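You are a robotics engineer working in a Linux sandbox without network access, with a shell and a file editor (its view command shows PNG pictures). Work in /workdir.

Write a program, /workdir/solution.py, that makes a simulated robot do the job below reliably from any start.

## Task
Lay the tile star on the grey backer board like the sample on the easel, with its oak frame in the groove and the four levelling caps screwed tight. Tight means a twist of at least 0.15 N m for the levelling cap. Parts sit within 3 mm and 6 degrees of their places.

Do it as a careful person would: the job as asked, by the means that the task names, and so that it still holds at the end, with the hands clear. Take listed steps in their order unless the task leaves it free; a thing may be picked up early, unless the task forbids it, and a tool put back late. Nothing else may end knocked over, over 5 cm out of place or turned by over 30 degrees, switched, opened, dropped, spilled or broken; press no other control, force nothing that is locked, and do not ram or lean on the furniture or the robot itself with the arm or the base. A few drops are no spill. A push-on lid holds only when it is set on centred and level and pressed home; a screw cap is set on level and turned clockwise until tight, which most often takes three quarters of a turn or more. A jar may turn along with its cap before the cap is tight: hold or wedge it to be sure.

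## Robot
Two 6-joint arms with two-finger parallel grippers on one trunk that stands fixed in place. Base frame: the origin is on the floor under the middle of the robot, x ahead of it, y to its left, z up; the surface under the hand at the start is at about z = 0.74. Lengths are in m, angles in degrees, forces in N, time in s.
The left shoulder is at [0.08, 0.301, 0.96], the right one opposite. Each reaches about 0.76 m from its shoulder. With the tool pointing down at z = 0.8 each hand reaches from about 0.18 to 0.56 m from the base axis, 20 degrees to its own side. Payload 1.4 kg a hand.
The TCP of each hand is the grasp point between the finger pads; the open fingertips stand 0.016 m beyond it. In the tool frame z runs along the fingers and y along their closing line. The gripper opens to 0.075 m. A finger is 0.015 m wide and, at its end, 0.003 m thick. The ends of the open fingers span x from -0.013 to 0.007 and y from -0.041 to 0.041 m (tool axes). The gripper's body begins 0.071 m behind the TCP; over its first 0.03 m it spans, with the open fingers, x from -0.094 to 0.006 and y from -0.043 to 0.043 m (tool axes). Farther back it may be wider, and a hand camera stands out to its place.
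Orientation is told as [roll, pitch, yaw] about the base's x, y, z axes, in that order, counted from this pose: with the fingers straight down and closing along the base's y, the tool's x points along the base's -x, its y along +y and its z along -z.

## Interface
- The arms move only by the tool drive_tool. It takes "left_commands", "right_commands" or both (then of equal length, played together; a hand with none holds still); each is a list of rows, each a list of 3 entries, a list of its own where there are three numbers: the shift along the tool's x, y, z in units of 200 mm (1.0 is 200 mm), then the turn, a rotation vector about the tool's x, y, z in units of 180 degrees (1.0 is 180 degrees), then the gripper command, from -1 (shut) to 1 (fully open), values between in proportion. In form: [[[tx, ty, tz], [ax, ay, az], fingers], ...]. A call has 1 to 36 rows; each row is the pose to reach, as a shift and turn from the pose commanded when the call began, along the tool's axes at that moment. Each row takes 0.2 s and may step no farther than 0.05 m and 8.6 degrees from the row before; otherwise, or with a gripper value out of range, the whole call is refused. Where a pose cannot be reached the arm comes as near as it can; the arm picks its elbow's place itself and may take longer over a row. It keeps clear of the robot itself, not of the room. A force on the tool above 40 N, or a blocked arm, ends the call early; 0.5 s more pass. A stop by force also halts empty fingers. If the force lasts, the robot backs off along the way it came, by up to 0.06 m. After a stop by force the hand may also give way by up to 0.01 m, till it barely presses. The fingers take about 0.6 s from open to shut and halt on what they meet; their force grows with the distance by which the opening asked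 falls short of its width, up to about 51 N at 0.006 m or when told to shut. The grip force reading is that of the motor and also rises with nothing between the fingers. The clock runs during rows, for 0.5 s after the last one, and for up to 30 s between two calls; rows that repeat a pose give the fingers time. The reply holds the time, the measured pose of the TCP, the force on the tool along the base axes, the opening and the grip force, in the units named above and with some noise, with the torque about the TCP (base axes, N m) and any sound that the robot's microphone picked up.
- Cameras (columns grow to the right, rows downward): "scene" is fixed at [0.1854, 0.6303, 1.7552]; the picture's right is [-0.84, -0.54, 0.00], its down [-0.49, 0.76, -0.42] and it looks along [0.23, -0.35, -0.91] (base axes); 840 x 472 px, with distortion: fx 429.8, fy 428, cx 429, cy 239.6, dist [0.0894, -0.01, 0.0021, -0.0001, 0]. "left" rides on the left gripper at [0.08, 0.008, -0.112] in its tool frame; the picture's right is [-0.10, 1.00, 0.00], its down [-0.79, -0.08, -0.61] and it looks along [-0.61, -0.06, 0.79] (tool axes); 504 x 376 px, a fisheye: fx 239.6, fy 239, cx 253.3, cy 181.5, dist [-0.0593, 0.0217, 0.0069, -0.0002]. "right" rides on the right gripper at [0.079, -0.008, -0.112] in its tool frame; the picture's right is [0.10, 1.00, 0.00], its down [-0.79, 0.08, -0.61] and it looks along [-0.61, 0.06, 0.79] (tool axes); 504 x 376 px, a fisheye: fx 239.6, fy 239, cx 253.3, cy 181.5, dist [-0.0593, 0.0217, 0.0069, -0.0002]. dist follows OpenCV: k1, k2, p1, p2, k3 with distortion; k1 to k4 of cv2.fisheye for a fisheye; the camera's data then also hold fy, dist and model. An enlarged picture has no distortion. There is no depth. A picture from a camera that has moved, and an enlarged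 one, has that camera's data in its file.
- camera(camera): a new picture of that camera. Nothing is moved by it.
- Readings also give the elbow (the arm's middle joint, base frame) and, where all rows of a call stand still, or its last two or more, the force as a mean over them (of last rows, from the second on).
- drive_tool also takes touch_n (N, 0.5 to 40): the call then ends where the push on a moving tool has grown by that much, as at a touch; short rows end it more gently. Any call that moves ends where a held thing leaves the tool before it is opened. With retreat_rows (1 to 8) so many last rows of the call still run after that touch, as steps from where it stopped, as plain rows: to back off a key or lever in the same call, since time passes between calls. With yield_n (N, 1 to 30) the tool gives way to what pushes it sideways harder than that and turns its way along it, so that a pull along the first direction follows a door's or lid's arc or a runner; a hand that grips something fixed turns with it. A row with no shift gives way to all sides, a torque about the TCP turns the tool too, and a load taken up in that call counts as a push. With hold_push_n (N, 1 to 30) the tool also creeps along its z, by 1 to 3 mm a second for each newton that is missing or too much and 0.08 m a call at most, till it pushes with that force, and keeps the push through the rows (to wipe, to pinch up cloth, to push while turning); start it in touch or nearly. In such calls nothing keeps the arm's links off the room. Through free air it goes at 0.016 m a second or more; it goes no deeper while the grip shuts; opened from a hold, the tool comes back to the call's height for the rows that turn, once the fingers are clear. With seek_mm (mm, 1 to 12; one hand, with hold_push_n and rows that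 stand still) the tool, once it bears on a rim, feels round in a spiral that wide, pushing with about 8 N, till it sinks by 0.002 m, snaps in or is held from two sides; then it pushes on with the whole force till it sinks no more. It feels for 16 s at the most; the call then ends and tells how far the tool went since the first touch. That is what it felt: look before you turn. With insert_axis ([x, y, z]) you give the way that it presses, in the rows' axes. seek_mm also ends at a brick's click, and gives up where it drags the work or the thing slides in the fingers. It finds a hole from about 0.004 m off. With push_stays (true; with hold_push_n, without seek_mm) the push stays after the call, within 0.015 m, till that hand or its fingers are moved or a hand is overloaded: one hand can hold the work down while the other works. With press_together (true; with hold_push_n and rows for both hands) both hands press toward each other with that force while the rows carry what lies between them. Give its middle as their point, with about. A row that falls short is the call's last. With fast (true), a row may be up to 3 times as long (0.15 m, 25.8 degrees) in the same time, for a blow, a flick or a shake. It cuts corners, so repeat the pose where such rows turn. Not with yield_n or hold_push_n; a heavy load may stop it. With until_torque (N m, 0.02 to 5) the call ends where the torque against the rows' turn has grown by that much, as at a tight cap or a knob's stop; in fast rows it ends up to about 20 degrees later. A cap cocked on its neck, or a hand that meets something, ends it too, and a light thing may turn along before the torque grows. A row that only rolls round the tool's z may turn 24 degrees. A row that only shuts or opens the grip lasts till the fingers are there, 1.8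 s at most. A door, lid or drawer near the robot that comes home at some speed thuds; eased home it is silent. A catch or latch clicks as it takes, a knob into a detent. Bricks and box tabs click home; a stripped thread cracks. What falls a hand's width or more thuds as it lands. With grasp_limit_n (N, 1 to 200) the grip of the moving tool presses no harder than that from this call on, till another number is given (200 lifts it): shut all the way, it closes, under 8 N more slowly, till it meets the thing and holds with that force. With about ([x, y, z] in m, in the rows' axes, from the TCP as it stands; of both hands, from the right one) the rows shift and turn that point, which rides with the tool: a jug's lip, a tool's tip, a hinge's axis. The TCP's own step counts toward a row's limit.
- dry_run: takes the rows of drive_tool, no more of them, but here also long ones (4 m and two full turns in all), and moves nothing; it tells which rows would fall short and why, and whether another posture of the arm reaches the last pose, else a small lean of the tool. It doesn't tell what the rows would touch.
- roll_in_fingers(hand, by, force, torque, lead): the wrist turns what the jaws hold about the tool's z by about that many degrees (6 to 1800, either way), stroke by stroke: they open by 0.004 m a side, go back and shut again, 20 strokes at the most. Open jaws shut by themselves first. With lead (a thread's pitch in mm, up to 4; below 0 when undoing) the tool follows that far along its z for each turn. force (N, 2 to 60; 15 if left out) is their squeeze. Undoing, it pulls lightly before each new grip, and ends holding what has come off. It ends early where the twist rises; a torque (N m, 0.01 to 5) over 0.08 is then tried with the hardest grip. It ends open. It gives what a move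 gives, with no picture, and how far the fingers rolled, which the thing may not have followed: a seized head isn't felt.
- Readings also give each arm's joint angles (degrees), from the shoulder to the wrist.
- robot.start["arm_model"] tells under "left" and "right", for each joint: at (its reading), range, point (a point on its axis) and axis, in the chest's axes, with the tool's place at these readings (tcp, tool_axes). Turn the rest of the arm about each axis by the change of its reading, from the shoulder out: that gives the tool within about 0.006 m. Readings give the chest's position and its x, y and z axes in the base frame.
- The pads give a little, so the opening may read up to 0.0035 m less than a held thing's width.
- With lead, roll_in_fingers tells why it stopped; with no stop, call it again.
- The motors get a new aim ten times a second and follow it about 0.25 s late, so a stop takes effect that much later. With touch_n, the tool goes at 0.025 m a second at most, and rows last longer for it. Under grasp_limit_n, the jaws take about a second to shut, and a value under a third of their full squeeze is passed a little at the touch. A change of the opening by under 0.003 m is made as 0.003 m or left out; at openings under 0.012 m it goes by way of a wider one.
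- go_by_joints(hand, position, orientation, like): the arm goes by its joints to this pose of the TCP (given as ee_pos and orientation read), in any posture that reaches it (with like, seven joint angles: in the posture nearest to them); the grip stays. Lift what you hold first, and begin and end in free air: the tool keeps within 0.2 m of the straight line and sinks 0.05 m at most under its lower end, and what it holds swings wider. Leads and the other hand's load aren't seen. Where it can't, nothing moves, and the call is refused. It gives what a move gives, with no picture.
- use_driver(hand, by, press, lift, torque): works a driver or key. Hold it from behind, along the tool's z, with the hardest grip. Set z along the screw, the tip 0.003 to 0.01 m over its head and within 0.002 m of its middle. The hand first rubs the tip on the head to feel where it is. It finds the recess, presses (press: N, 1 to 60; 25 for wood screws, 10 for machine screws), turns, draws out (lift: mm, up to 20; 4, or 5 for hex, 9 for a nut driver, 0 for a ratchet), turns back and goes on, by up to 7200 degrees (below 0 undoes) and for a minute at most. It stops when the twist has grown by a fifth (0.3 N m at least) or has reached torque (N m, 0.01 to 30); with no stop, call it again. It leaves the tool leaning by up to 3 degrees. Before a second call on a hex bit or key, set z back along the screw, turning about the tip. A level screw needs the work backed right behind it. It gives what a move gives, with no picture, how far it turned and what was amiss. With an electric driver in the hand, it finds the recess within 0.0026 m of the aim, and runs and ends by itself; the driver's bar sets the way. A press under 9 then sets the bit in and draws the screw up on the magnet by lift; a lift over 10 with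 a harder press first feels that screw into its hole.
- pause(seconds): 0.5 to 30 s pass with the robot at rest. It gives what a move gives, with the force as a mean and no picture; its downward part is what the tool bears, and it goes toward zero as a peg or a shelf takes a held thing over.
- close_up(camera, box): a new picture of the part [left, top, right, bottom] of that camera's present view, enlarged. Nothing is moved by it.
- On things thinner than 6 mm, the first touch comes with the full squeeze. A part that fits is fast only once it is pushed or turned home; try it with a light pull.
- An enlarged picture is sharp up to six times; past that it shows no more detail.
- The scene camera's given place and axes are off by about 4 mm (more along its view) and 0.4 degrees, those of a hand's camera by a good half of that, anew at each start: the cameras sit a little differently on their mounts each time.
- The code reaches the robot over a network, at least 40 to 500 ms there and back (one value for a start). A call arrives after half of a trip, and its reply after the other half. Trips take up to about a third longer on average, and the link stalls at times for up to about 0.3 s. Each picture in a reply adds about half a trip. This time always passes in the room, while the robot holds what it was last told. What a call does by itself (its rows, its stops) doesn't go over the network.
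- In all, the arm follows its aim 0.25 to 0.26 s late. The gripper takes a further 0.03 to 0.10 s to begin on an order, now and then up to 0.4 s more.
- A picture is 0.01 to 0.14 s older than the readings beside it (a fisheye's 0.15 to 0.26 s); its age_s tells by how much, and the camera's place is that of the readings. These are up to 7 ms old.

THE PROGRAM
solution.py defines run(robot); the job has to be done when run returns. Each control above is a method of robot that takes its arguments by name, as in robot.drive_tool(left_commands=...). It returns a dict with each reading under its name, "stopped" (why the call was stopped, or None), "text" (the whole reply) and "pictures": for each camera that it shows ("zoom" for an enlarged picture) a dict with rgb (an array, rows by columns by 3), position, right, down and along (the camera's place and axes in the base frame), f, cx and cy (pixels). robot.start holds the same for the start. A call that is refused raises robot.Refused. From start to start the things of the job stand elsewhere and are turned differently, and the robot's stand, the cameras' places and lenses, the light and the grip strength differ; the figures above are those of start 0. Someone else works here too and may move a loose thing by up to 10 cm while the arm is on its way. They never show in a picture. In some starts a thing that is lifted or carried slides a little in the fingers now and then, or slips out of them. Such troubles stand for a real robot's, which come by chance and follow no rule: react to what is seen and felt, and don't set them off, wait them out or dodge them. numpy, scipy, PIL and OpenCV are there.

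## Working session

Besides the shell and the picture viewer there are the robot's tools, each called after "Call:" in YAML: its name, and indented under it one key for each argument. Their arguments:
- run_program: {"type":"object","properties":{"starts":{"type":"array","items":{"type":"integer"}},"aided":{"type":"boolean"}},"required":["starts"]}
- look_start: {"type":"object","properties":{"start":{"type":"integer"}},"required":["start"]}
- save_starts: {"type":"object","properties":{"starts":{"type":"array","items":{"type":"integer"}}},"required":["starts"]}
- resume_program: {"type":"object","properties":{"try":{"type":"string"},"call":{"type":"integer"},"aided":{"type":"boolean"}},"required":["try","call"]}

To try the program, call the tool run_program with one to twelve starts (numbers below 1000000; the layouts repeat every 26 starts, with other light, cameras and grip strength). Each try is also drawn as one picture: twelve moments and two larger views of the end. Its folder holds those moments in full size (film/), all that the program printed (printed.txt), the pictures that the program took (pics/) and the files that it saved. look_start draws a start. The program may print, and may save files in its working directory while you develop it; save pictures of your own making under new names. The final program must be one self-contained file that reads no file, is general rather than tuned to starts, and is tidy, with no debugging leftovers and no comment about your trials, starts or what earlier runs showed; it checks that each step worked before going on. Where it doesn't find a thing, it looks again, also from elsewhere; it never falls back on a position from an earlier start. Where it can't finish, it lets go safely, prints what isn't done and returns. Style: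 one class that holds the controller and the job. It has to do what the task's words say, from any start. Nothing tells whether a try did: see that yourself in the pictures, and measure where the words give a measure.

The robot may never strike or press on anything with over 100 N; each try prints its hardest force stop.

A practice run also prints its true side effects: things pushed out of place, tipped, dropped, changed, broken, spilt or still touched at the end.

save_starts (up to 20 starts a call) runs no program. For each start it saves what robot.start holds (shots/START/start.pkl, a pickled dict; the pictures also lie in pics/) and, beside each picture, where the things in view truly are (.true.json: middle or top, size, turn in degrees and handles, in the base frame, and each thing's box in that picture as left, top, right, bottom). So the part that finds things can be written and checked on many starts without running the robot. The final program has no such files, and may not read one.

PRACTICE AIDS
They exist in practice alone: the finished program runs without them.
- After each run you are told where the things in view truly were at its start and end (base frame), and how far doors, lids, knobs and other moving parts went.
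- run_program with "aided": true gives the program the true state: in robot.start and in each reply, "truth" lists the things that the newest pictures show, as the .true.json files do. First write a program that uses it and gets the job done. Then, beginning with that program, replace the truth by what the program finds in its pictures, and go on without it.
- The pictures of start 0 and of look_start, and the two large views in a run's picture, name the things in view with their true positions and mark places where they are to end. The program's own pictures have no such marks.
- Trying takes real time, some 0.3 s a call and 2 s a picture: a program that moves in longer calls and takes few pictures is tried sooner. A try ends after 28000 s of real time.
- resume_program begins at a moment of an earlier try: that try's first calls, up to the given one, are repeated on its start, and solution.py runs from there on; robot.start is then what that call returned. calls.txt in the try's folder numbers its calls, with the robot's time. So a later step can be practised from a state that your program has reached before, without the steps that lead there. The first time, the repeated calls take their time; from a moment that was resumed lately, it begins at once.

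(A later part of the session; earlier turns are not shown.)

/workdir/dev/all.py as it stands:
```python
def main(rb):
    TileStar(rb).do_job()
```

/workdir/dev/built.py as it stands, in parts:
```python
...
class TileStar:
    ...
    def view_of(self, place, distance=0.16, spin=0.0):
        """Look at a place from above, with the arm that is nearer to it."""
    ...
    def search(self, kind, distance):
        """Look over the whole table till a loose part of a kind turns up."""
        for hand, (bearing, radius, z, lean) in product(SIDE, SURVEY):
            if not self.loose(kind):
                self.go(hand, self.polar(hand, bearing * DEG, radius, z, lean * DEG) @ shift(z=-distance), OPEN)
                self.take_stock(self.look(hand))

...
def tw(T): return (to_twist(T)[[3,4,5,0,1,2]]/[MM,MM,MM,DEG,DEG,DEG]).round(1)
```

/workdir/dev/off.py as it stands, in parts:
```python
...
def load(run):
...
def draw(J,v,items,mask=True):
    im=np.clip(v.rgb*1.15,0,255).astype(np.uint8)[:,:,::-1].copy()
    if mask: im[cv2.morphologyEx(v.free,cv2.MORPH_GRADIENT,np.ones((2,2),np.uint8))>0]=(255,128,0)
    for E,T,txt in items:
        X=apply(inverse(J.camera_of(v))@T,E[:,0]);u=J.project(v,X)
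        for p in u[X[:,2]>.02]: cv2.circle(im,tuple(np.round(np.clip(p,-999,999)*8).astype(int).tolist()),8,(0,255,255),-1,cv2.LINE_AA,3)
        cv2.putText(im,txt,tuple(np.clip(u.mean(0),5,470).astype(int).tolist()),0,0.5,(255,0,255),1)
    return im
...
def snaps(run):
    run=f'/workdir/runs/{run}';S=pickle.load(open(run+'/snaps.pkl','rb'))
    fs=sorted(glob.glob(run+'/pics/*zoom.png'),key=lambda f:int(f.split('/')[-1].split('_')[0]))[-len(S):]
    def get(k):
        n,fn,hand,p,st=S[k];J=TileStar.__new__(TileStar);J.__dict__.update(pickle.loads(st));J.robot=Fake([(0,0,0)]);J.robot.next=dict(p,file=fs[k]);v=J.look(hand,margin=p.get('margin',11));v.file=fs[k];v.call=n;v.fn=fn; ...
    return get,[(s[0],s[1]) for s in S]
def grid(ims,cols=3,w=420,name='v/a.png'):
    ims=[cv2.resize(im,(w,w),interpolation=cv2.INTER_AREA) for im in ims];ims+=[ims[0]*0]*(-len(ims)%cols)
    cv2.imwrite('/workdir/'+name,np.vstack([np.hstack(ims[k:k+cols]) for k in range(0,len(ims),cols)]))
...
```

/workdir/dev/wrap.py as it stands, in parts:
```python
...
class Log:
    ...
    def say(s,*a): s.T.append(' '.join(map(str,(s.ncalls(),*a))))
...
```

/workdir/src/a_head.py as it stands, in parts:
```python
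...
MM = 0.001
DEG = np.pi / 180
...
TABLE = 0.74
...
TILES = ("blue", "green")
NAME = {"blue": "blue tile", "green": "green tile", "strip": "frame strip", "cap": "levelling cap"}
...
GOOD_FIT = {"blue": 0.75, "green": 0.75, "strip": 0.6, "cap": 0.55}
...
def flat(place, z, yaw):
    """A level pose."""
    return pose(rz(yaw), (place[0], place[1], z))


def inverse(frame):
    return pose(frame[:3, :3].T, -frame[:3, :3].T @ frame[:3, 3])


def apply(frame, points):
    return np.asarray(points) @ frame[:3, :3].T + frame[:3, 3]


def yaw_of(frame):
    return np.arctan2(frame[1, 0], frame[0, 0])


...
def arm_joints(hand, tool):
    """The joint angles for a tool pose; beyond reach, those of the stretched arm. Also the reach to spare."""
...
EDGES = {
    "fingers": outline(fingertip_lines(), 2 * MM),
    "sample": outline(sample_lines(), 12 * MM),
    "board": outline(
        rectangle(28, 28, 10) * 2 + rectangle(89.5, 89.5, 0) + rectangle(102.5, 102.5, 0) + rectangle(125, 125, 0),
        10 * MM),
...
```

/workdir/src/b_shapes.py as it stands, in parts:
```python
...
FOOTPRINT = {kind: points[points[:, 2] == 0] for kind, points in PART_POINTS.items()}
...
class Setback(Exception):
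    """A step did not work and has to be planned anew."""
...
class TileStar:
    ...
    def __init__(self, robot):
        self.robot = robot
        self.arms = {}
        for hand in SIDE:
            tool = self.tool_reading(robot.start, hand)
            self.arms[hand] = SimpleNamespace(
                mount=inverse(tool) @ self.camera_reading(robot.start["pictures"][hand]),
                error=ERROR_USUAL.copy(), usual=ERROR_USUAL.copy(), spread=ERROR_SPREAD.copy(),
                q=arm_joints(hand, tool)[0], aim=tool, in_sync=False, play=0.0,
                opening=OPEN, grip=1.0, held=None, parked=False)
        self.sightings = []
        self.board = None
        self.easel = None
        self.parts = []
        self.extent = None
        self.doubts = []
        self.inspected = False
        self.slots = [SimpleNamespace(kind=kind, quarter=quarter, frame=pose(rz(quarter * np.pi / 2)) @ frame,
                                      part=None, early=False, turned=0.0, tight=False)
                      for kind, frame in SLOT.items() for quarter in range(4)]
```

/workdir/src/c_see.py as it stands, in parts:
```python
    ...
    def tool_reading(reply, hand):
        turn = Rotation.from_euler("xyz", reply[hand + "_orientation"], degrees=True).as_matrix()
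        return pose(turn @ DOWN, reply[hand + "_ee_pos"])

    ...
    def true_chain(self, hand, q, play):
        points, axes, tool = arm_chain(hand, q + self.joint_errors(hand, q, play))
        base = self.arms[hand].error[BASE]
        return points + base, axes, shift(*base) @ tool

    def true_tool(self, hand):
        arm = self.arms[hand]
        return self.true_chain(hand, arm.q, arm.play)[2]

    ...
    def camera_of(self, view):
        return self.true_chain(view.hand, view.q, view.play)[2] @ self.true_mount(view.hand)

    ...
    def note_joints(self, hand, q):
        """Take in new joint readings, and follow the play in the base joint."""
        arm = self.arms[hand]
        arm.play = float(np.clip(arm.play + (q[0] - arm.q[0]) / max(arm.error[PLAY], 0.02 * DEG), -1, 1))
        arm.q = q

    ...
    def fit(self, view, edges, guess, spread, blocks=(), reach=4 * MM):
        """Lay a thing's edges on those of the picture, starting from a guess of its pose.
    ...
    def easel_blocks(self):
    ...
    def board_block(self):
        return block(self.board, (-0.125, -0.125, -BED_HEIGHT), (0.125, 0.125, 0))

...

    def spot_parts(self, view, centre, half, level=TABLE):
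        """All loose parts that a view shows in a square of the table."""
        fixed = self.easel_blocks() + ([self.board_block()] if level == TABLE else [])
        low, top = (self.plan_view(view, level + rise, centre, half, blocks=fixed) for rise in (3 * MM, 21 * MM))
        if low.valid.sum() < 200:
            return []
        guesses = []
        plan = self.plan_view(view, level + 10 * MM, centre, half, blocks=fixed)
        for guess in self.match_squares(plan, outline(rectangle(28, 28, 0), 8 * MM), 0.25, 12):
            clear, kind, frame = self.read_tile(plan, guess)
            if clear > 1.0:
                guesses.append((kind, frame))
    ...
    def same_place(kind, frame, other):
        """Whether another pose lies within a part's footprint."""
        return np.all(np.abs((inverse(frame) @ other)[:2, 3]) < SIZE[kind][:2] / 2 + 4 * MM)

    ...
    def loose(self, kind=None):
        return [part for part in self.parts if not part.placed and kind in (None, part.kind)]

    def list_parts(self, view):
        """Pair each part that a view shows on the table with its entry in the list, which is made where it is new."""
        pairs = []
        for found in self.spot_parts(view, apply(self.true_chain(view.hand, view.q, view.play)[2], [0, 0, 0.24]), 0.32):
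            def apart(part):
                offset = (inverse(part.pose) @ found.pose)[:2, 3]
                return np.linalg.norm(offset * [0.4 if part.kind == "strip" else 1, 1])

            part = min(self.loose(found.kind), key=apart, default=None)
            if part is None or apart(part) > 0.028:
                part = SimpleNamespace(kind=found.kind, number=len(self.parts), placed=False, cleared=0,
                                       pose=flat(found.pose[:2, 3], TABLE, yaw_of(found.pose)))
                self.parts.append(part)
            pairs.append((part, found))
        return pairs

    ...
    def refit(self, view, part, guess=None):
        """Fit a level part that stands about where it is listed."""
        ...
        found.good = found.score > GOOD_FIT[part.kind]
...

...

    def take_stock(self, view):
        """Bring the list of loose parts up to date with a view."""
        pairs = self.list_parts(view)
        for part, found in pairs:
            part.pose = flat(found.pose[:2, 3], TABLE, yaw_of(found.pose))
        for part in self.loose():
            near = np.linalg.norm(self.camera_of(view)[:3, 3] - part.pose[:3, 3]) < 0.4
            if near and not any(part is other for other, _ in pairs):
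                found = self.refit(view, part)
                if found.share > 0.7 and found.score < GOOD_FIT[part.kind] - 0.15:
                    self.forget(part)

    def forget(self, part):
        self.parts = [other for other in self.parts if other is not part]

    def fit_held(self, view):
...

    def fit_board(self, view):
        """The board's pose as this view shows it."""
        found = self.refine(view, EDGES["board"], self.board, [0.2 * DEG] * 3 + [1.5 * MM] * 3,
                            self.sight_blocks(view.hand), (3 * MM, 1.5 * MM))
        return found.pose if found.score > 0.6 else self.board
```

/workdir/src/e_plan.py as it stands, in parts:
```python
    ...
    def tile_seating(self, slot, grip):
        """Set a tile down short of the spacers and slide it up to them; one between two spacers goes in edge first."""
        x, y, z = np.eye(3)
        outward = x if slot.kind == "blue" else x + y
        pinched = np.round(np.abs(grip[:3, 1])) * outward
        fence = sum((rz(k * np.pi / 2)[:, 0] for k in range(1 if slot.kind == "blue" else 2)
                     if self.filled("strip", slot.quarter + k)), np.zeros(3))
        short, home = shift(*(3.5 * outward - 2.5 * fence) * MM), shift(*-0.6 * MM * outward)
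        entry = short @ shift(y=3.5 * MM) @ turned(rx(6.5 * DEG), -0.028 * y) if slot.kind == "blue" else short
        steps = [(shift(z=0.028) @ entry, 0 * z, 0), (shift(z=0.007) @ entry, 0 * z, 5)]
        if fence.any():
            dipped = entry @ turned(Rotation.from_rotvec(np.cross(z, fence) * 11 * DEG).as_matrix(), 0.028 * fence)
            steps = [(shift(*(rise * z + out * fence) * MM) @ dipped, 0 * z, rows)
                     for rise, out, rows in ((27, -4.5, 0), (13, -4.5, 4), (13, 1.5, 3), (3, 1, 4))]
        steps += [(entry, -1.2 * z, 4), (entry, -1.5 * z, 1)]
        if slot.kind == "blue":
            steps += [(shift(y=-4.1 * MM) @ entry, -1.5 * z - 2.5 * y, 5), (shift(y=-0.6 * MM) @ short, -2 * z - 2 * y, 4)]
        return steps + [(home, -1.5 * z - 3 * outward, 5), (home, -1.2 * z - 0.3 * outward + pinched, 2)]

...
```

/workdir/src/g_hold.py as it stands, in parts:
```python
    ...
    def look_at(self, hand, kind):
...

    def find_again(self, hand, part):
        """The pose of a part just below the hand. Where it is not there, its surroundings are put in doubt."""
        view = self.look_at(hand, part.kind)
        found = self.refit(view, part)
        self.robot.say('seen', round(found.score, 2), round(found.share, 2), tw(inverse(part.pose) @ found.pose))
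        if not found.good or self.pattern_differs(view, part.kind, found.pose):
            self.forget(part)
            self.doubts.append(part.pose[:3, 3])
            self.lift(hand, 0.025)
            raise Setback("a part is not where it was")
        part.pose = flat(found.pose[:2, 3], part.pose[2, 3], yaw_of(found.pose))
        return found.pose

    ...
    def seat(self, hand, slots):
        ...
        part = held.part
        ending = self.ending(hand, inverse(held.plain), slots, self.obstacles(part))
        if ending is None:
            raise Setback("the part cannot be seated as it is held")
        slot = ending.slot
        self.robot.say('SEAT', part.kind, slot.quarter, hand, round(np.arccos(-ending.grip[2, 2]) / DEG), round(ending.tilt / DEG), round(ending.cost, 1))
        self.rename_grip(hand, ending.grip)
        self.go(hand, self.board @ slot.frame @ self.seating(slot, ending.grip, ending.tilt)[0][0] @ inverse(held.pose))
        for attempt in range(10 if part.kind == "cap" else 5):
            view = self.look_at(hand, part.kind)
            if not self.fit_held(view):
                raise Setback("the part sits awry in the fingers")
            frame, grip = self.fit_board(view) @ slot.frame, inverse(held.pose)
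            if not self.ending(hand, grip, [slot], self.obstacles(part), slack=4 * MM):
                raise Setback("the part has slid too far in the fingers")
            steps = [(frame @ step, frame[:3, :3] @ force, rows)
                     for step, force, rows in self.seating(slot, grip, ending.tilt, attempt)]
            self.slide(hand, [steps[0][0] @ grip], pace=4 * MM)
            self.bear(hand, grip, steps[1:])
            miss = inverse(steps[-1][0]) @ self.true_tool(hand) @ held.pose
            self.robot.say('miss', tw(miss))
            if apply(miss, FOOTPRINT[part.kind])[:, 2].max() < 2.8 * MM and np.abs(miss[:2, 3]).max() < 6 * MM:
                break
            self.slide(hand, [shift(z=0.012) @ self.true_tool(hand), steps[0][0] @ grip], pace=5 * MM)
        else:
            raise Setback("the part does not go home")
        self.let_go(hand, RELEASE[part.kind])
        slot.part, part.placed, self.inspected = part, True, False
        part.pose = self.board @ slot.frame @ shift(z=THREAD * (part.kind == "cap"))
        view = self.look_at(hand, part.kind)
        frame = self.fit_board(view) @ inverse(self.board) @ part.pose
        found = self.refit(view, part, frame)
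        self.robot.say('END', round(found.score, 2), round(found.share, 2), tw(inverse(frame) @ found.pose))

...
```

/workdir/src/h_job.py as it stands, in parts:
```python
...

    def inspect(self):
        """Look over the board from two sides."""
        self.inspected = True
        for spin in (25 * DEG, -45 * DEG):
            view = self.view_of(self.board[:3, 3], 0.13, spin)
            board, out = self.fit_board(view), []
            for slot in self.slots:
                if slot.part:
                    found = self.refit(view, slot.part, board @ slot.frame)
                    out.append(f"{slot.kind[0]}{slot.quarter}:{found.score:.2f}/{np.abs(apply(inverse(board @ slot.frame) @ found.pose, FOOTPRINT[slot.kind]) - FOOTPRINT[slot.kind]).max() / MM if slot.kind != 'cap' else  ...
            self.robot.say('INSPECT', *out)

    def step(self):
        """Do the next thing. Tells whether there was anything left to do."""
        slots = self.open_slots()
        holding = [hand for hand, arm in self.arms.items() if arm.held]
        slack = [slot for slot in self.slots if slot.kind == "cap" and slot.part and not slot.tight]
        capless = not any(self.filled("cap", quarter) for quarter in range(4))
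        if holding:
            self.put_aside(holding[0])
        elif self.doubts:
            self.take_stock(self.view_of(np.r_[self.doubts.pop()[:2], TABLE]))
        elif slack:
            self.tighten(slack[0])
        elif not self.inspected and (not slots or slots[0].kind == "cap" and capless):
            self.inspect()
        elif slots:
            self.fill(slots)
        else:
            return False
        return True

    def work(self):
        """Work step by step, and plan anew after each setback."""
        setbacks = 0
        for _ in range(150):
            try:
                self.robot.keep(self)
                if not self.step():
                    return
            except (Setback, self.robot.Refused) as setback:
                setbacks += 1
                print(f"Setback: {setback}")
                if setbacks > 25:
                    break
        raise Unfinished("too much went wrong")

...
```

```bash
cd /workdir && head -90 runs/020_start12/say.txt
```

```text
60 seen 0.97 1.0 [0.2 1.2 1.2 0.  0.  0.4]
62 down [-0.4  0.2 -0.6]
64 SEAT blue 3 right 0 0 1.3
66 held 0.88 0.88 [-0.5  0.4 -0.4  0.6 -0.6 -0. ]
68 miss [-1.5 -1.3 -0.6 -0.2 -0.1  0.2]
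71 END 0.97 1.0 [ 3.7 -0.  -0.6  0.2 -0.   0. ]
74 seen 0.93 1.0 [-0.   1.2 -1.1  0.   0.  -0.1]
76 down [-0.7 -0.9  0.6]
78 SEAT blue 2 left 10 0 1.3
80 held 0.91 0.91 [ 0.2 -1.3  1.2  0.1 -0.2  0.1]
82 miss [ 0.9 -1.4  0.4 -0.1 -0.2 -0.1]
85 END 0.92 1.0 [ 6.3  0.  -0.7 -0.2  0.2 -0.5]
87 seen 0.98 1.0 [-1.2 -0.4 -0.6  0.   0.   0.1]
89 down [-1.  -0.7  0.5]
91 SEAT blue 1 left 20 0 1.3
93 held 0.91 0.91 [-0.5  1.1  0.4  0.2  0.1  0.1]
95 miss [ 0.6  0.1  0.3  0.3 -0.2  0.2]
98 END 0.98 1.0 [ 5.  -0.7 -0.5 -0.1  0.1 -1.1]
101 seen 0.98 1.0 [-1.5  1.6  2.8  0.   0.   0.1]
103 down [-0.3  0.8 -1.4]
105 SEAT blue 0 right 20 0 1.5
107 held 0.98 0.98 [-0.4 -0.   0.   0.7 -0.1  0.1]
109 miss [ 2.1  0.5  1.3 -0.1 -0.5 -0.1]
112 END 0.98 1.0 [ 4.   1.3 -0.7 -0.2 -0.3  0.2]
114 seen 0.97 1.0 [-1.3 -0.2 -1.5  0.   0.   0.1]
116 down [-0.9 -0.5  0.3]
118 SEAT green 2 right 0 0 1.2
120 held 0.97 0.97 [-0.5 -0.4  0.   0.2  0.6  0. ]
122 miss [-0.2  2.6 -0.2  0.8 -0.  -0.2]
125 END 0.92 1.0 [-0.8  1.4 -0.5  0.1 -0.  -0.1]
127 seen 0.94 1.0 [ 0.4  1.8 -1.3  0.   0.  -0.1]
129 down [-0.9 -0.3 -0.1]
131 SEAT green 1 right 10 0 1.2
133 held 0.94 0.94 [-0.9  0.4 -0.2 -0.2  0.1 -0. ]
135 miss [ 1.1  0.4  8.5  0.1 -0.   0.1]
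137 held 0.94 0.94 [-0.9  0.4 -0.2 -0.2  0.1 -0. ]
139 miss [ 1.   0.   8.4 -0.1 -0.2 -0.2]
141 held 0.93 0.93 [-0.9  0.4 -0.2 -0.2  0.2 -0.1]
143 miss [ 0.4  0.6  8.   0.1  0.2 -0.1]
145 held 0.93 0.93 [-0.9  0.4 -0.2 -0.2  0.3  0. ]
147 miss [ 0.7  0.7  8.   0.2 -0.3 -0.1]
149 held 0.93 0.93 [-0.9  0.4 -0.2 -0.2  0.3  0. ]
151 miss [-0.4  1.   7.5  0.2  0.3 -0.1]
152 !! Setback: the part does not go home
157 seen 0.97 1.0 [ 0.6 -0.2 -1.3  0.   0.  -0.1]
159 seen 0.98 1.0 [-0.  -1.8 -0.9  0.   0.   0. ]
161 down [ 0.9 -0.4  0.3]
163 SEAT green 1 right 10 0 1.2
165 held 0.95 0.95 [ 0.3  1.1 -0.5 -0.5  0.4  0.3]
167 miss [ 0.9 -1.4  9.  -0.2 -0.3  0.1]
169 held 0.95 0.95 [ 0.3  0.9 -0.7 -0.6  0.5  0.3]
171 miss [ 0.4 -0.7  8.7 -0.3 -0.2 -0.1]
173 held 0.96 0.96 [ 0.3  0.9 -0.7 -0.5  0.7  0.2]
175 miss [ 0.8 -1.8  8.  -0.2  0.   0. ]
177 held 0.97 0.97 [ 0.3  0.9 -0.7 -0.5  0.6  0.2]
179 miss [ 0.  -0.5  8.2 -0.2 -0.1  0. ]
181 held 0.96 0.96 [ 0.3  0.8 -0.7 -0.6  0.6  0.2]
183 miss [ 1.1 -0.7  8.3 -0.3 -0.1  0. ]
184 !! Setback: the part does not go home
189 seen 0.96 1.0 [-0.2 -0.6 -0.9  0.   0.   0.1]
191 seen 0.95 1.0 [-0.3  0.1 -1.2  0.   0.  -0.1]
193 down [ 1.6  0.5 -0.9]
195 SEAT green 1 right 10 0 1.2
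197 held 0.97 0.97 [ 0.3  0.8  0.1 -0.   0.2  0.2]
199 miss [ 0.5 -0.7  8.7 -0.   0.2 -0.2]
201 held 0.97 0.97 [ 0.3  0.8  0.1 -0.   0.1  0.2]
203 miss [ 0.8 -0.6  8.8 -0.1 -0.2  0.2]
205 held 0.96 0.96 [0.3 0.8 0.1 0.  0.2 0.2]
207 miss [ 0.6 -1.1  8.4 -0.1  0.1 -0.1]
209 held 0.98 0.98 [ 0.3  0.8  0.2 -0.   0.2  0.2]
211 miss [ 1.2 -0.7  8.5 -0.5 -0.4  0.1]
213 held 0.98 0.98 [ 0.3  0.7  0.1 -0.   0.2  0.2]
215 miss [ 0.9 -1.2  8.6 -0.4 -0.1  0.2]
216 !! Setback: the part does not go home
221 seen 0.96 1.0 [-0.3 -0.7 -1.3  0.   0.   0. ]
223 seen 0.95 1.0 [ 0.1  0.1 -1.4  0.   0.  -0. ]
225 down [-0.1  0.2 -0.2]
227 SEAT green 1 right 10 0 1.2
229 held 0.96 0.96 [ 0.3  0.6  0.1 -0.   0.1 -0.1]
231 miss [ 0.5  0.   8.9 -0.1 -0.   0.1]
233 held 0.97 0.97 [ 0.3  0.6  0.2 -0.   0.1 -0. ]
235 miss [-0.1  1.   8.3 -0.1  0.1  0.2]
237 held 0.96 0.96 [ 0.4  0.5  0.1 -0.1 -0.1  0. ]
239 miss [ 1.8  0.2  8.5 -0.1 -0.   0.1]
241 held 0.96 0.96 [ 0.4  0.5  0.1 -0.1 -0.1  0. ]
243 miss [ 0.5 -0.2  7.9 -0.2 -0.  -0. ]
245 held 0.97 0.97 [ 0.4  0.5  0.1 -0.1  0.   0. ]
247 miss [ 0.2 -0.4  7.7 -0.2  0.1  0.1]
248 !! Setback: the part does not go home
253 seen 0.96 1.0 [-0.5 -1.  -1.2  0.   0.   0.1]
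```

View /workdir/runs/020_start12/film.png

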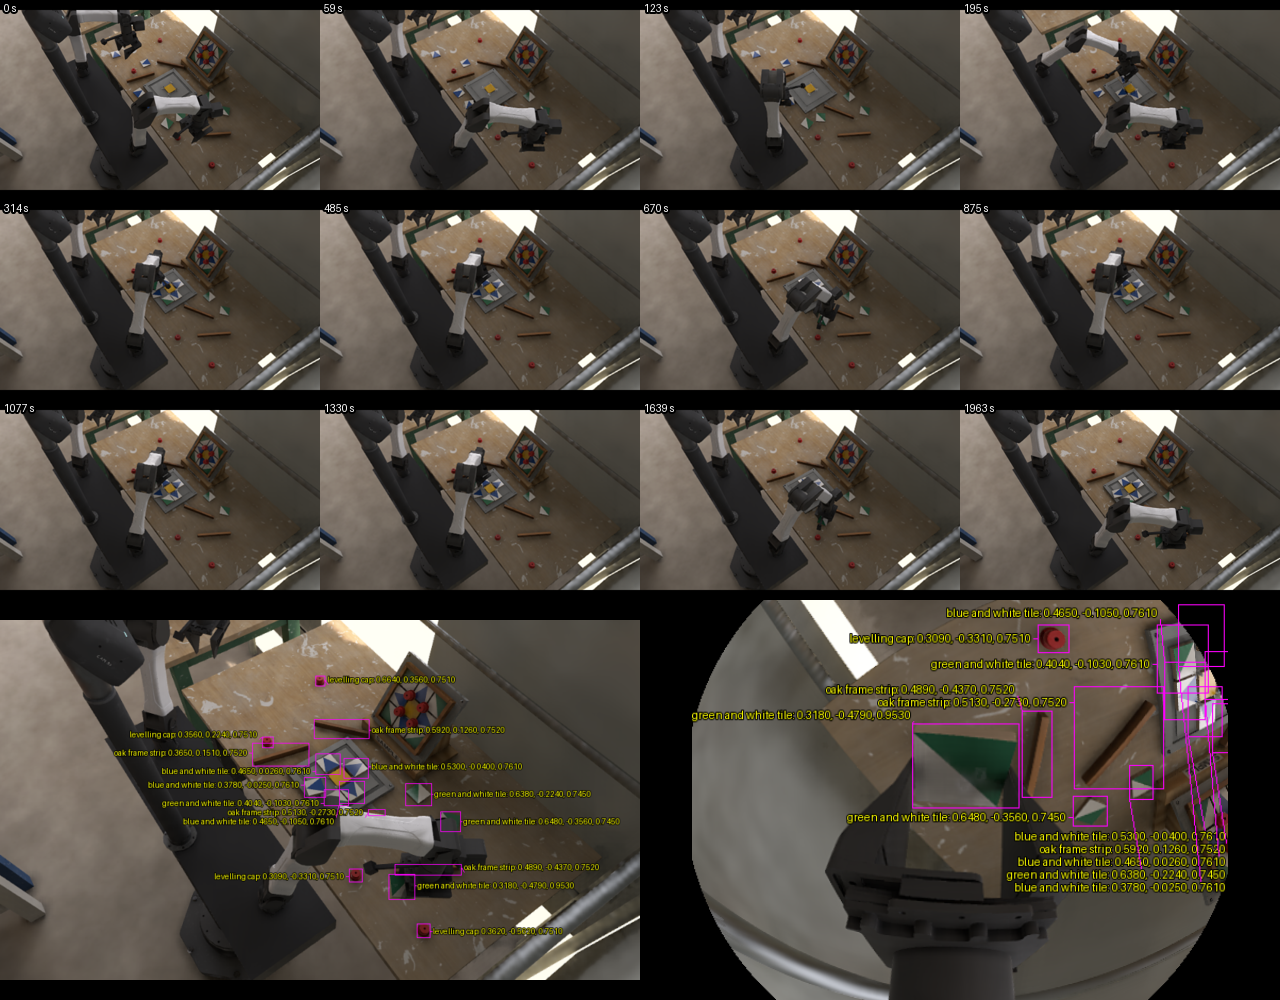

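```bash
cd /workdir && cat > sv.py <<'EOF'
# sv.py run call... : pictures of looks at these calls, with the model overlaid
from dev.off import *
run=sys.argv[1];get,idx=snaps(run);ims=[]
for c in sys.argv[2:]:
    k=min(range(len(idx)),key=lambda k:abs(idx[k][0]-int(c)));J,v=get(k);items=[]
    h=J.arms[v.hand].held
    if h: items.append((EDGES[h.part.kind],J.true_tool(v.hand)@h.pose,''))
    if os.environ.get('M'):
        items+=[(EDGES['board'],J.board,'')]+[(EDGES[p.kind],p.pose,'') for p in J.parts if not(h and p is h.part)]
    im=draw(J,v,items,mask=False);cv2.putText(im,f'{v.call} {v.fn}',(5,25),0,.8,(0,255,0),2);ims.append(im)
grid(ims,cols=int(os.environ.get('C',3)),w=int(os.environ.get('W',400)))
EOF
OMP_NUM_THREADS=1 python3 sv.py 020_start12 71 85 98 112 120 125
```

```text
(no output)
```

View /workdir/v/a.png

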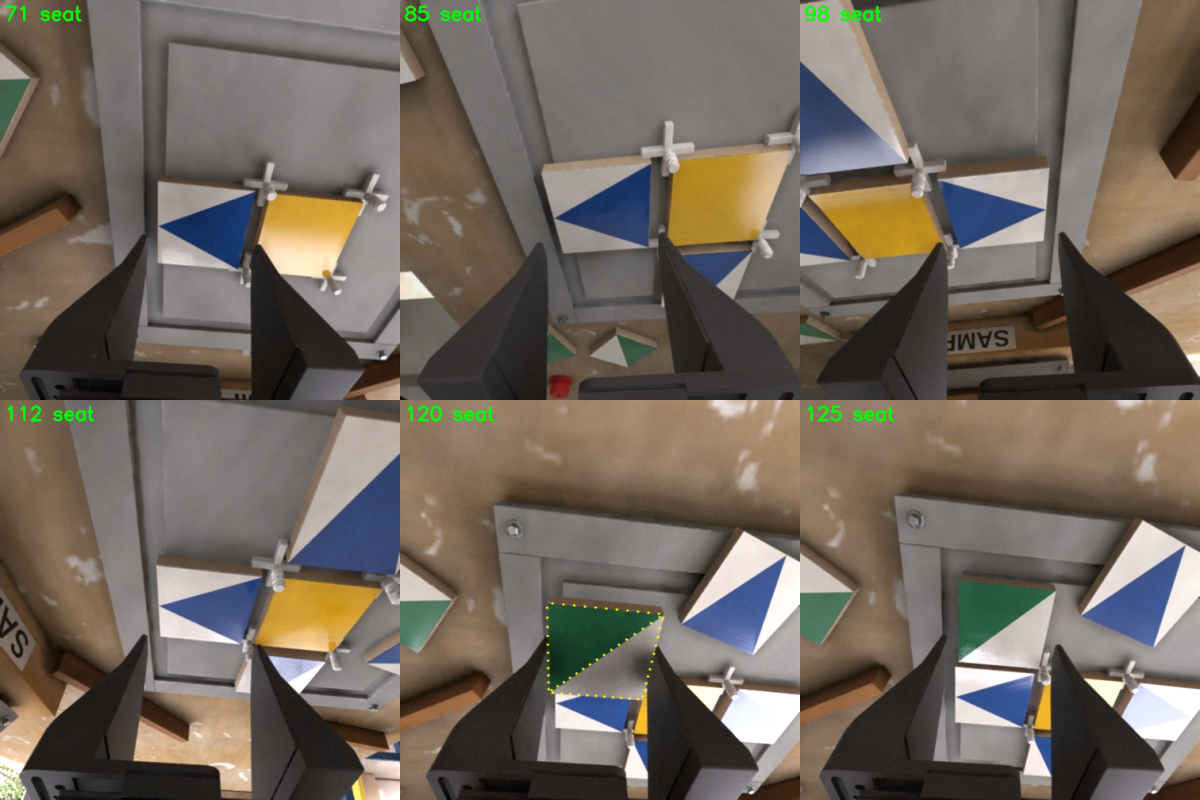

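```bash
cd /workdir && M=1 OMP_NUM_THREADS=1 python3 sv.py 020_start12 85 87 93 98 107 112; grep -n "" runs/020_start12/calls.txt | sed -n 84,99p | cut -c1-160
```

```text
84:84 175.5 s drive_tool
85:85 175.7 s close_up
86:86 181.6 s drive_tool
87:87 181.8 s close_up
88:88 183.6 s drive_tool
89:89 185.3 s drive_tool
90:90 186.8 s drive_tool
91:91 189.1 s drive_tool
92:92 193.9 s drive_tool
93:93 194.1 s close_up
94:94 195.4 s drive_tool
95:95 201.5 s drive_tool
96:96 202.8 s drive_tool
97:97 205.2 s drive_tool
98:98 205.4 s close_up
99:99 211.4 s drive_tool
```

View /workdir/v/a.png

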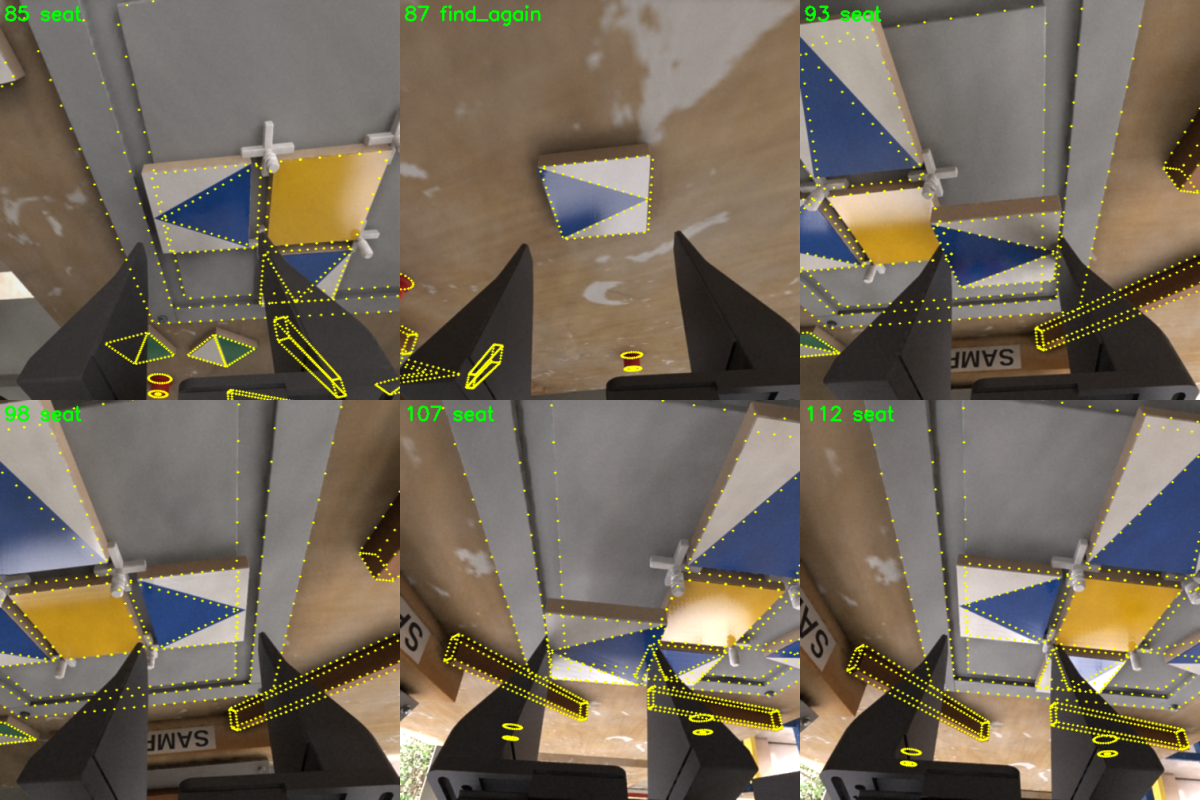

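```bash
cd /workdir && cat > tr.py <<'EOF'
# tr.py run first last kind quarter: tool pose/force per call in a slot's frame
from dev.off import *
run,a,b=sys.argv[1],int(sys.argv[2]),int(sys.argv[3]);get,idx=snaps(run)
k=min(range(len(idx)),key=lambda k:abs(idx[k][0]-a));J,v=get(k);hand=sys.argv[6] if len(sys.argv)>6 else v.hand
F=J.board@[s for s in J.slots if (s.kind,s.quarter)==(sys.argv[4],int(sys.argv[5]))][0].frame
L=[l for l in pickle.load(open(f'/workdir/runs/{run}/log.pkl','rb')) if l[0] not in('note','start')];base=idx[-1][0]-max(i+1 for i,l in enumerate(L) if l[0]=='close_up')
held=J.arms[hand].held;np.set_printoptions(precision=1)
for i in range(a,b+1):
    n,k_,r=L[i-1-base]
    if hand+'_ee_pos' not in r or n=='close_up': continue
    J.note_joints(hand,arm_joints(hand,J.tool_reading(r,hand))[0]);T=inverse(F)@J.true_tool(hand)
    print(i,n[:5],tw(T@held.pose) if held else T[:3,3]*1e3,'F',F[:3,:3].T@r[hand+'_contact_force'],'open',r[hand+'_opening'],r[hand+'_grasp_force'],r['stopped'])
EOF
export OMP_NUM_THREADS=1; python3 tr.py 020_start12 66 70 blue 3;python3 tr.py 020_start12 80 84 blue 2;python3 tr.py 020_start12 93 97 blue 1;python3 tr.py 020_start12 107 111 blue 0; python3 tr.py 020_start12 120 124 green 2; python3 tr.py 020_start12 112 120 blue 2; M=1 C=2 python3 sv.py 020_start12 114 120
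```

```text
67 drive [ 3.5  3.5 30.5  5.9  0.7  0.3] F [ 1.2 -2.3 -0.4] open 0.0551 52.8 None
68 drive [-2.6 -1.3 -0.6 -0.9  0.5  0.2] F [0.1 1.  1.1] open 0.0551 53.0 None
69 drive [ 1.4 -1.5  0.  -1.  -0.4  0.1] F [ 0.4 -1.5  0.6] open 0.0592 0.1 None
70 drive [ 2.9 -1.6 31.9 -1.2 -0.5  0. ] F [ 0.1 -0.6 -0.2] open 0.0592 0.0 None
81 drive [ 2.3  5.  32.5  6.5  0.   0. ] F [-1.2  0.3 -0.5] open 0.0551 53.3 None
82 drive [ 0.5  0.4 -0.8 -0.  -0.2 -0.2] F [-1.   1.1  1.6] open 0.0551 52.9 None
83 drive [ 4.5 -0.8 -1.4 -0.1 -0.9  0.1] F [-0.   1.9  0.9] open 0.0592 0.0 None
84 drive [ 5.4 -1.8 32.  -0.6 -1.3 -0. ] F [-0.1  0.3 -0.2] open 0.0592 0.2 None
94 drive [ 3.5  3.2 31.7  6.5 -0.1 -0.2] F [-1.7 -1.7 -0.9] open 0.0551 53.4 None
95 drive [ 0.7 -1.3 -0.5  0.2 -0.4  0.2] F [0.7 1.3 1. ] open 0.0551 53.2 None
96 drive [ 4.8 -1.  -0.4  0.1 -1.5  0.3] F [1.7 1.1 0.1] open 0.0592 0.1 None
97 drive [ 6.1  1.  32.1  0.3 -1.6  0.2] F [ 0.8  1.3 -0.9] open 0.0592 0.1 None
108 drive [ 4.2  3.6 30.2  5.7  0.5 -0.3] F [-2.8 -2.1 -1.2] open 0.0551 52.4 None
109 drive [ 2.2  0.8  0.6 -0.8  0.1 -0.3] F [-5.2 -1.1 -0.7] open 0.0551 53.1 None
110 drive [ 5.3  1.6  1.4 -0.7 -0.7 -0.4] F [-1.7 -1.  -0.7] open 0.0589 0.0 None
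111 drive [ 5.4  1.7 34.4 -0.7 -0.5 -0.2] F [ 1.   0.3 -1.1] open 0.0589 0.1 None
121 drive [ 4.3  3.7 28.2 -0.4 -0.7  0.1] F [ 2.   1.2 -0.6] open 0.0551 52.6 None
122 drive [-0.2  2.1 -0.3  0.5 -0.7 -0.2] F [ 0.7 -0.5  1. ] open 0.0551 52.9 None
123 drive [-0.2  2.4 -0.6  0.8 -0.6 -0.1] F [0.1 0.2 0.8] open 0.0592 0.0 None
124 drive [ 0.2  2.3 32.5  0.8 -0.7 -0. ] F [ 0.3  0.2 -0.8] open 0.0592 0.0 None
113 drive [ 93.6 186.8  35.8] F [-2.2 -0.8 -0.8] open 0.0751 0.0 None
115 drive [ 94.9 186.2  10.9] F [-3.  -0.4 -1.5] open 0.0751 0.0 None
116 drive [ 95.5 185.5   0.8] F [-0.2 -1.1  1.1] open 0.0751 0.1 None
117 drive [ 96.  185.8  -0.1] F [0.2 0.6 1.6] open 0.0551 52.4 None
118 drive [ 94.7 185.6  35. ] F [ 0.2  0.2 -1.6] open 0.0551 52.3 None
119 drive [ 4.1 64.6 46.4] F [ 0.4  0.4 -1.2] open 0.0551 52.7 None
```

View /workdir/v/a.png

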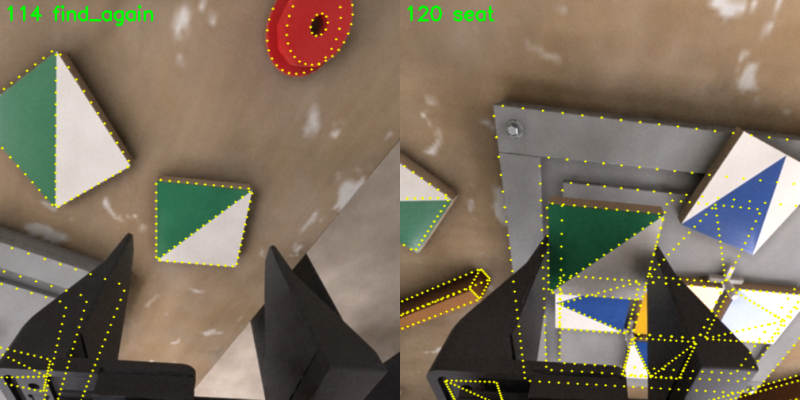

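```bash
cd /workdir
python3 - <<'EOF'
import re
def sub(f,a,b,n=1):
    s=open(f).read();assert s.count(a)>=1,(f,a);open(f,'w').write(s.replace(a,b) if n==0 else s.replace(a,b,n))
open('/workdir/ed.py','w').write('''def sub(f,a,b):
    f='/workdir/src/'+f;s=open(f).read();assert s.count(a)==1,(f,s.count(a),a);open(f,'w').write(s.replace(a,b))
def meth(f,name,new):
    import re
    f='/workdir/src/'+f;s=open(f).read();m=re.search(r'(    @staticmethod\\n)?    def '+name+r'\\(.*?(?=\\n\\n    (def |@static|# ----)|\\n*\\Z)',s,re.S);assert m,name
    open(f,'w').write(s[:m.start()]+new.strip('\\n')+s[m.end():])
''')
EOF
python3 - <<'EOF'
from ed import *
sub('e_plan.py','pinched = np.round(np.abs(grip[:3, 1])) * outward','pinched = np.round(np.abs(grip[:3, 1])) * (slot.kind == "green")')
sub('c_see.py','''    def spot_parts(self, view, centre, half, level=TABLE):
        """All loose parts that a view shows in a square of the table."""
        fixed = self.easel_blocks() + ([self.board_block()] if level == TABLE else [])
''','''    def spot_parts(self, view, level):
        """All parts that a view shows on a level: that of the table or that of the board."""
        fixed, centre, half = self.easel_blocks(), self.board[:3, 3], 0.2
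        if level == TABLE:
            fixed.append(self.board_block())
            centre, half = apply(self.true_chain(view.hand, view.q, view.play)[2], [0, 0, 0.24]), 0.32
''')
meth('c_see.py','list_parts','''
    def list_parts(self, view, level=TABLE):
        """Pair each loose part that a view shows with its entry in the list, which is made where it is new."""
        laid = [("blue", self.board)] + [(part.kind, part.pose) for part in self.parts if part.placed]
        pairs = []
        for found in self.spot_parts(view, level):
            def apart(part):
                offset = (inverse(part.pose) @ found.pose)[:2, 3]
                return np.linalg.norm(offset * [0.4 if part.kind == "strip" else 1, 1])

            on_board = np.abs((inverse(self.board) @ found.pose)[:2, 3]).max() < 0.125
            if on_board != (level > TABLE) or any(self.same_place(*each, found.pose) for each in laid):
                continue
            part = min(self.loose(found.kind), key=apart, default=None)
            if part is None or apart(part) > 0.028:
                part = SimpleNamespace(kind=found.kind, number=len(self.parts), placed=False, cleared=0,
                                       pose=flat(found.pose[:2, 3], level, yaw_of(found.pose)))
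                self.parts.append(part)
            pairs.append((part, found))
        return pairs
''')
meth('c_see.py','take_stock','''
    def take_stock(self, view):
        """Bring the list of loose parts up to date with a view."""
        seen = []
        for level in (TABLE, self.board[2, 3]):
            for part, found in self.list_parts(view, level):
                part.pose = flat(found.pose[:2, 3], level, yaw_of(found.pose))
                seen.append(part)
        for part in self.loose():
            near = np.linalg.norm(self.camera_of(view)[:3, 3] - part.pose[:3, 3]) < 0.4
            if near and not any(part is other for other in seen):
                found = self.refit(view, part)
                if found.share > 0.7 and found.score < GOOD_FIT[part.kind] - 0.15:
                    self.forget(part)
''')
sub('c_see.py','''    def fit_board(self, view):''','''    def fit_laid(self, view, board, slot):
        """Fit a laid part, given the board's pose in this view. Also tells how far it lies from its place."""
        due = board @ inverse(self.board) @ slot.part.pose
        found = self.refit(view, slot.part, due)
        off = inverse(due) @ found.pose
        corners = np.zeros((1, 3)) if slot.kind == "cap" else FOOTPRINT[slot.kind]
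        found.miss = np.linalg.norm(apply(off, corners) - corners, axis=1).max()
        found.pose = slot.part.pose @ off
        return found

    def fit_board(self, view):''')
sub('g_hold.py','''        view = self.look_at(hand, part.kind)
        frame = self.fit_board(view) @ inverse(self.board) @ part.pose
        found = self.refit(view, part, frame)
        self.robot.say('END', round(found.score, 2), round(found.share, 2), tw(inverse(frame) @ found.pose))
''','''        view = self.look_at(hand, part.kind)
        board = self.fit_board(view)
        fits = [(each, self.fit_laid(view, board, each)) for each in self.slots if each.part]
        self.robot.say('END', *[f"{each.kind[0]}{each.quarter}:{found.score:.2f}/{found.share:.1f}/{found.miss / MM:.1f}" + (str(tw(inverse(each.part.pose) @ found.pose)) if each is slot else '') for each, found in fits if found.share > 0.5 or each is slot])
        self.suspect = any(found.share > 0.5 and (found.score < GOOD_FIT[each.kind] - 0.2 or found.miss > 5 * MM)
                           for each, found in fits)
''')
sub('g_hold.py','''        else:
            raise Setback("the part does not go home")''','''        else:
            self.suspect = True
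            raise Setback("the part does not go home")''')
sub('g_hold.py','range(10 if part.kind == "cap" else 5)','range(10 if part.kind == "cap" else 3)')
sub('b_shapes.py','self.inspected = False\n','self.inspected = False\n        self.suspect = False\n')
meth('h_job.py','inspect','''
    def inspect(self):
        """Look over the board from two sides. Parts that are not in their places count as loose again."""
        views = [self.view_of(self.board[:3, 3], 0.13, spin) for spin in (25 * DEG, -45 * DEG)]
        boards = [self.fit_board(view) for view in views]
        self.inspected, self.suspect, out = True, False, []
        for slot in (slot for slot in self.slots if slot.part):
            fits = [self.fit_laid(view, board, slot) for view, board in zip(views, boards)]
            out.append(f"{slot.kind[0]}{slot.quarter}:" + ",".join(f"{f.score:.2f}/{f.share:.1f}/{f.miss / MM:.1f}" for f in fits))
            found = max(fits, key=lambda fit: fit.score * min(fit.share, 0.6))
            gone = found.score < GOOD_FIT[slot.kind] - 0.2
            if found.share > 0.3 and (gone or found.miss > (5 if slot.kind in TILES else 2.7) * MM):
                part, slot.part, slot.turned, slot.tight = slot.part, None, 0.0, False
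                part.placed, part.pose = False, found.pose
                if gone:
                    self.forget(part)
                    self.doubts.append(part.pose[:3, 3])
                print(f"A {NAME[slot.kind]} is not in its place")
        self.robot.say('INSPECT', *out)
''')
sub('h_job.py','''        elif not self.inspected and (not slots or slots[0].kind == "cap" and capless):''','''        elif self.suspect or not self.inspected and (not slots or slots[0].kind == "cap" and capless):''')
sub('h_job.py','setbacks > 25','setbacks > 6')
EOF
./build.sh dev/all.py && echo ok
```

```text
ok
```

Call:
run_program:
  starts: [12]

```text
start 12: the program ran to its end; ended at 1154 s after 474 calls; force stops 0; side effects: star strip1 is still touched; picture: runs/021_start12/film.png
truly, at the start (base frame, m): blue and white tile middle [0.291, 0.056, 0.745], turned -86.0 degrees; green and white tile middle [0.311, -0.224, 0.745], turned -71.0 degrees; oak frame strip middle [0.592, 0.126, 0.752], turned 129.0 degrees; blue and white tile middle [0.332, 0.424, 0.745], turned -14.0 degrees; green and white tile middle [0.648, -0.356, 0.745], turned -51.0 degrees; oak frame strip middle [0.513, -0.273, 0.752], turned 120.0 degrees; blue and white tile middle [0.298, -0.056, 0.745], turned -24.0 degrees; green and white tile middle [0.638, -0.224, 0.745], turned 93.0 degrees; oak frame strip middle [0.365, 0.151, 0.752], turned 166.0 degrees; blue and white tile middle [0.459, 0.238, 0.745], turned 83.0 degrees; green and white tile middle [0.401, -0.238, 0.745], turned -38.0 degrees; oak frame strip middle [0.489, -0.437, 0.752], turned -30.0 degrees; levelling cap middle [0.356, 0.224, 0.751], turned -63.0 degrees; levelling cap middle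 [0.362, -0.562, 0.751], turned 163.0 degrees; levelling cap middle [0.664, 0.356, 0.751], turned -34.0 degrees; levelling cap middle [0.309, -0.331, 0.751], turned 146.0 degrees
truly, at the end (base frame, m): blue and white tile middle [0.526, -0.04, 0.761], turned -90.0 degrees; green and white tile middle [0.404, -0.104, 0.761], turned -180.0 degrees; oak frame strip middle [0.325, 0.488, 0.937], turned -145.0 degrees; blue and white tile middle [0.465, 0.021, 0.761], turned 0.0 degrees; green and white tile middle [0.525, -0.105, 0.761], turned -90.0 degrees; oak frame strip middle [0.513, -0.273, 0.752], turned 120.0 degrees; blue and white tile middle [0.465, -0.105, 0.761], turned 180.0 degrees; green and white tile middle [0.526, 0.021, 0.761], turned 0.0 degrees; oak frame strip middle [0.458, 0.056, 0.763], turned 180.0 degrees; blue and white tile middle [0.404, -0.04, 0.761], turned 90.0 degrees; green and white tile middle [0.404, 0.02, 0.761], turned 90.0 degrees; oak frame strip middle [0.369, -0.047, 0.763], turned 90.0 degrees; levelling cap middle [0.356, 0.224, 0.751], turned -63.0 degrees; levelling cap middle [0.362, -0.562, 0.751], turned 163.0 degrees; levelling cap middle [0.664, 0.356, 0.751], turned -34.0 degrees; levelling cap middle [0.309, -0.331, 0.751], turned 146.0 degrees
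142 A blue tile is not in its place
213 A blue tile is not in its place
291 Setback: the part does not go home
301 A green tile is not in its place
307 Setback: the fingers did not get hold
353 Setback: the part does not go home
383 Setback: the part does not go home
413 Setback: the part does not go home
443 Setback: the part does not go home
473 Setback: the part does not go home
473 Not finished: too much went wrong
```

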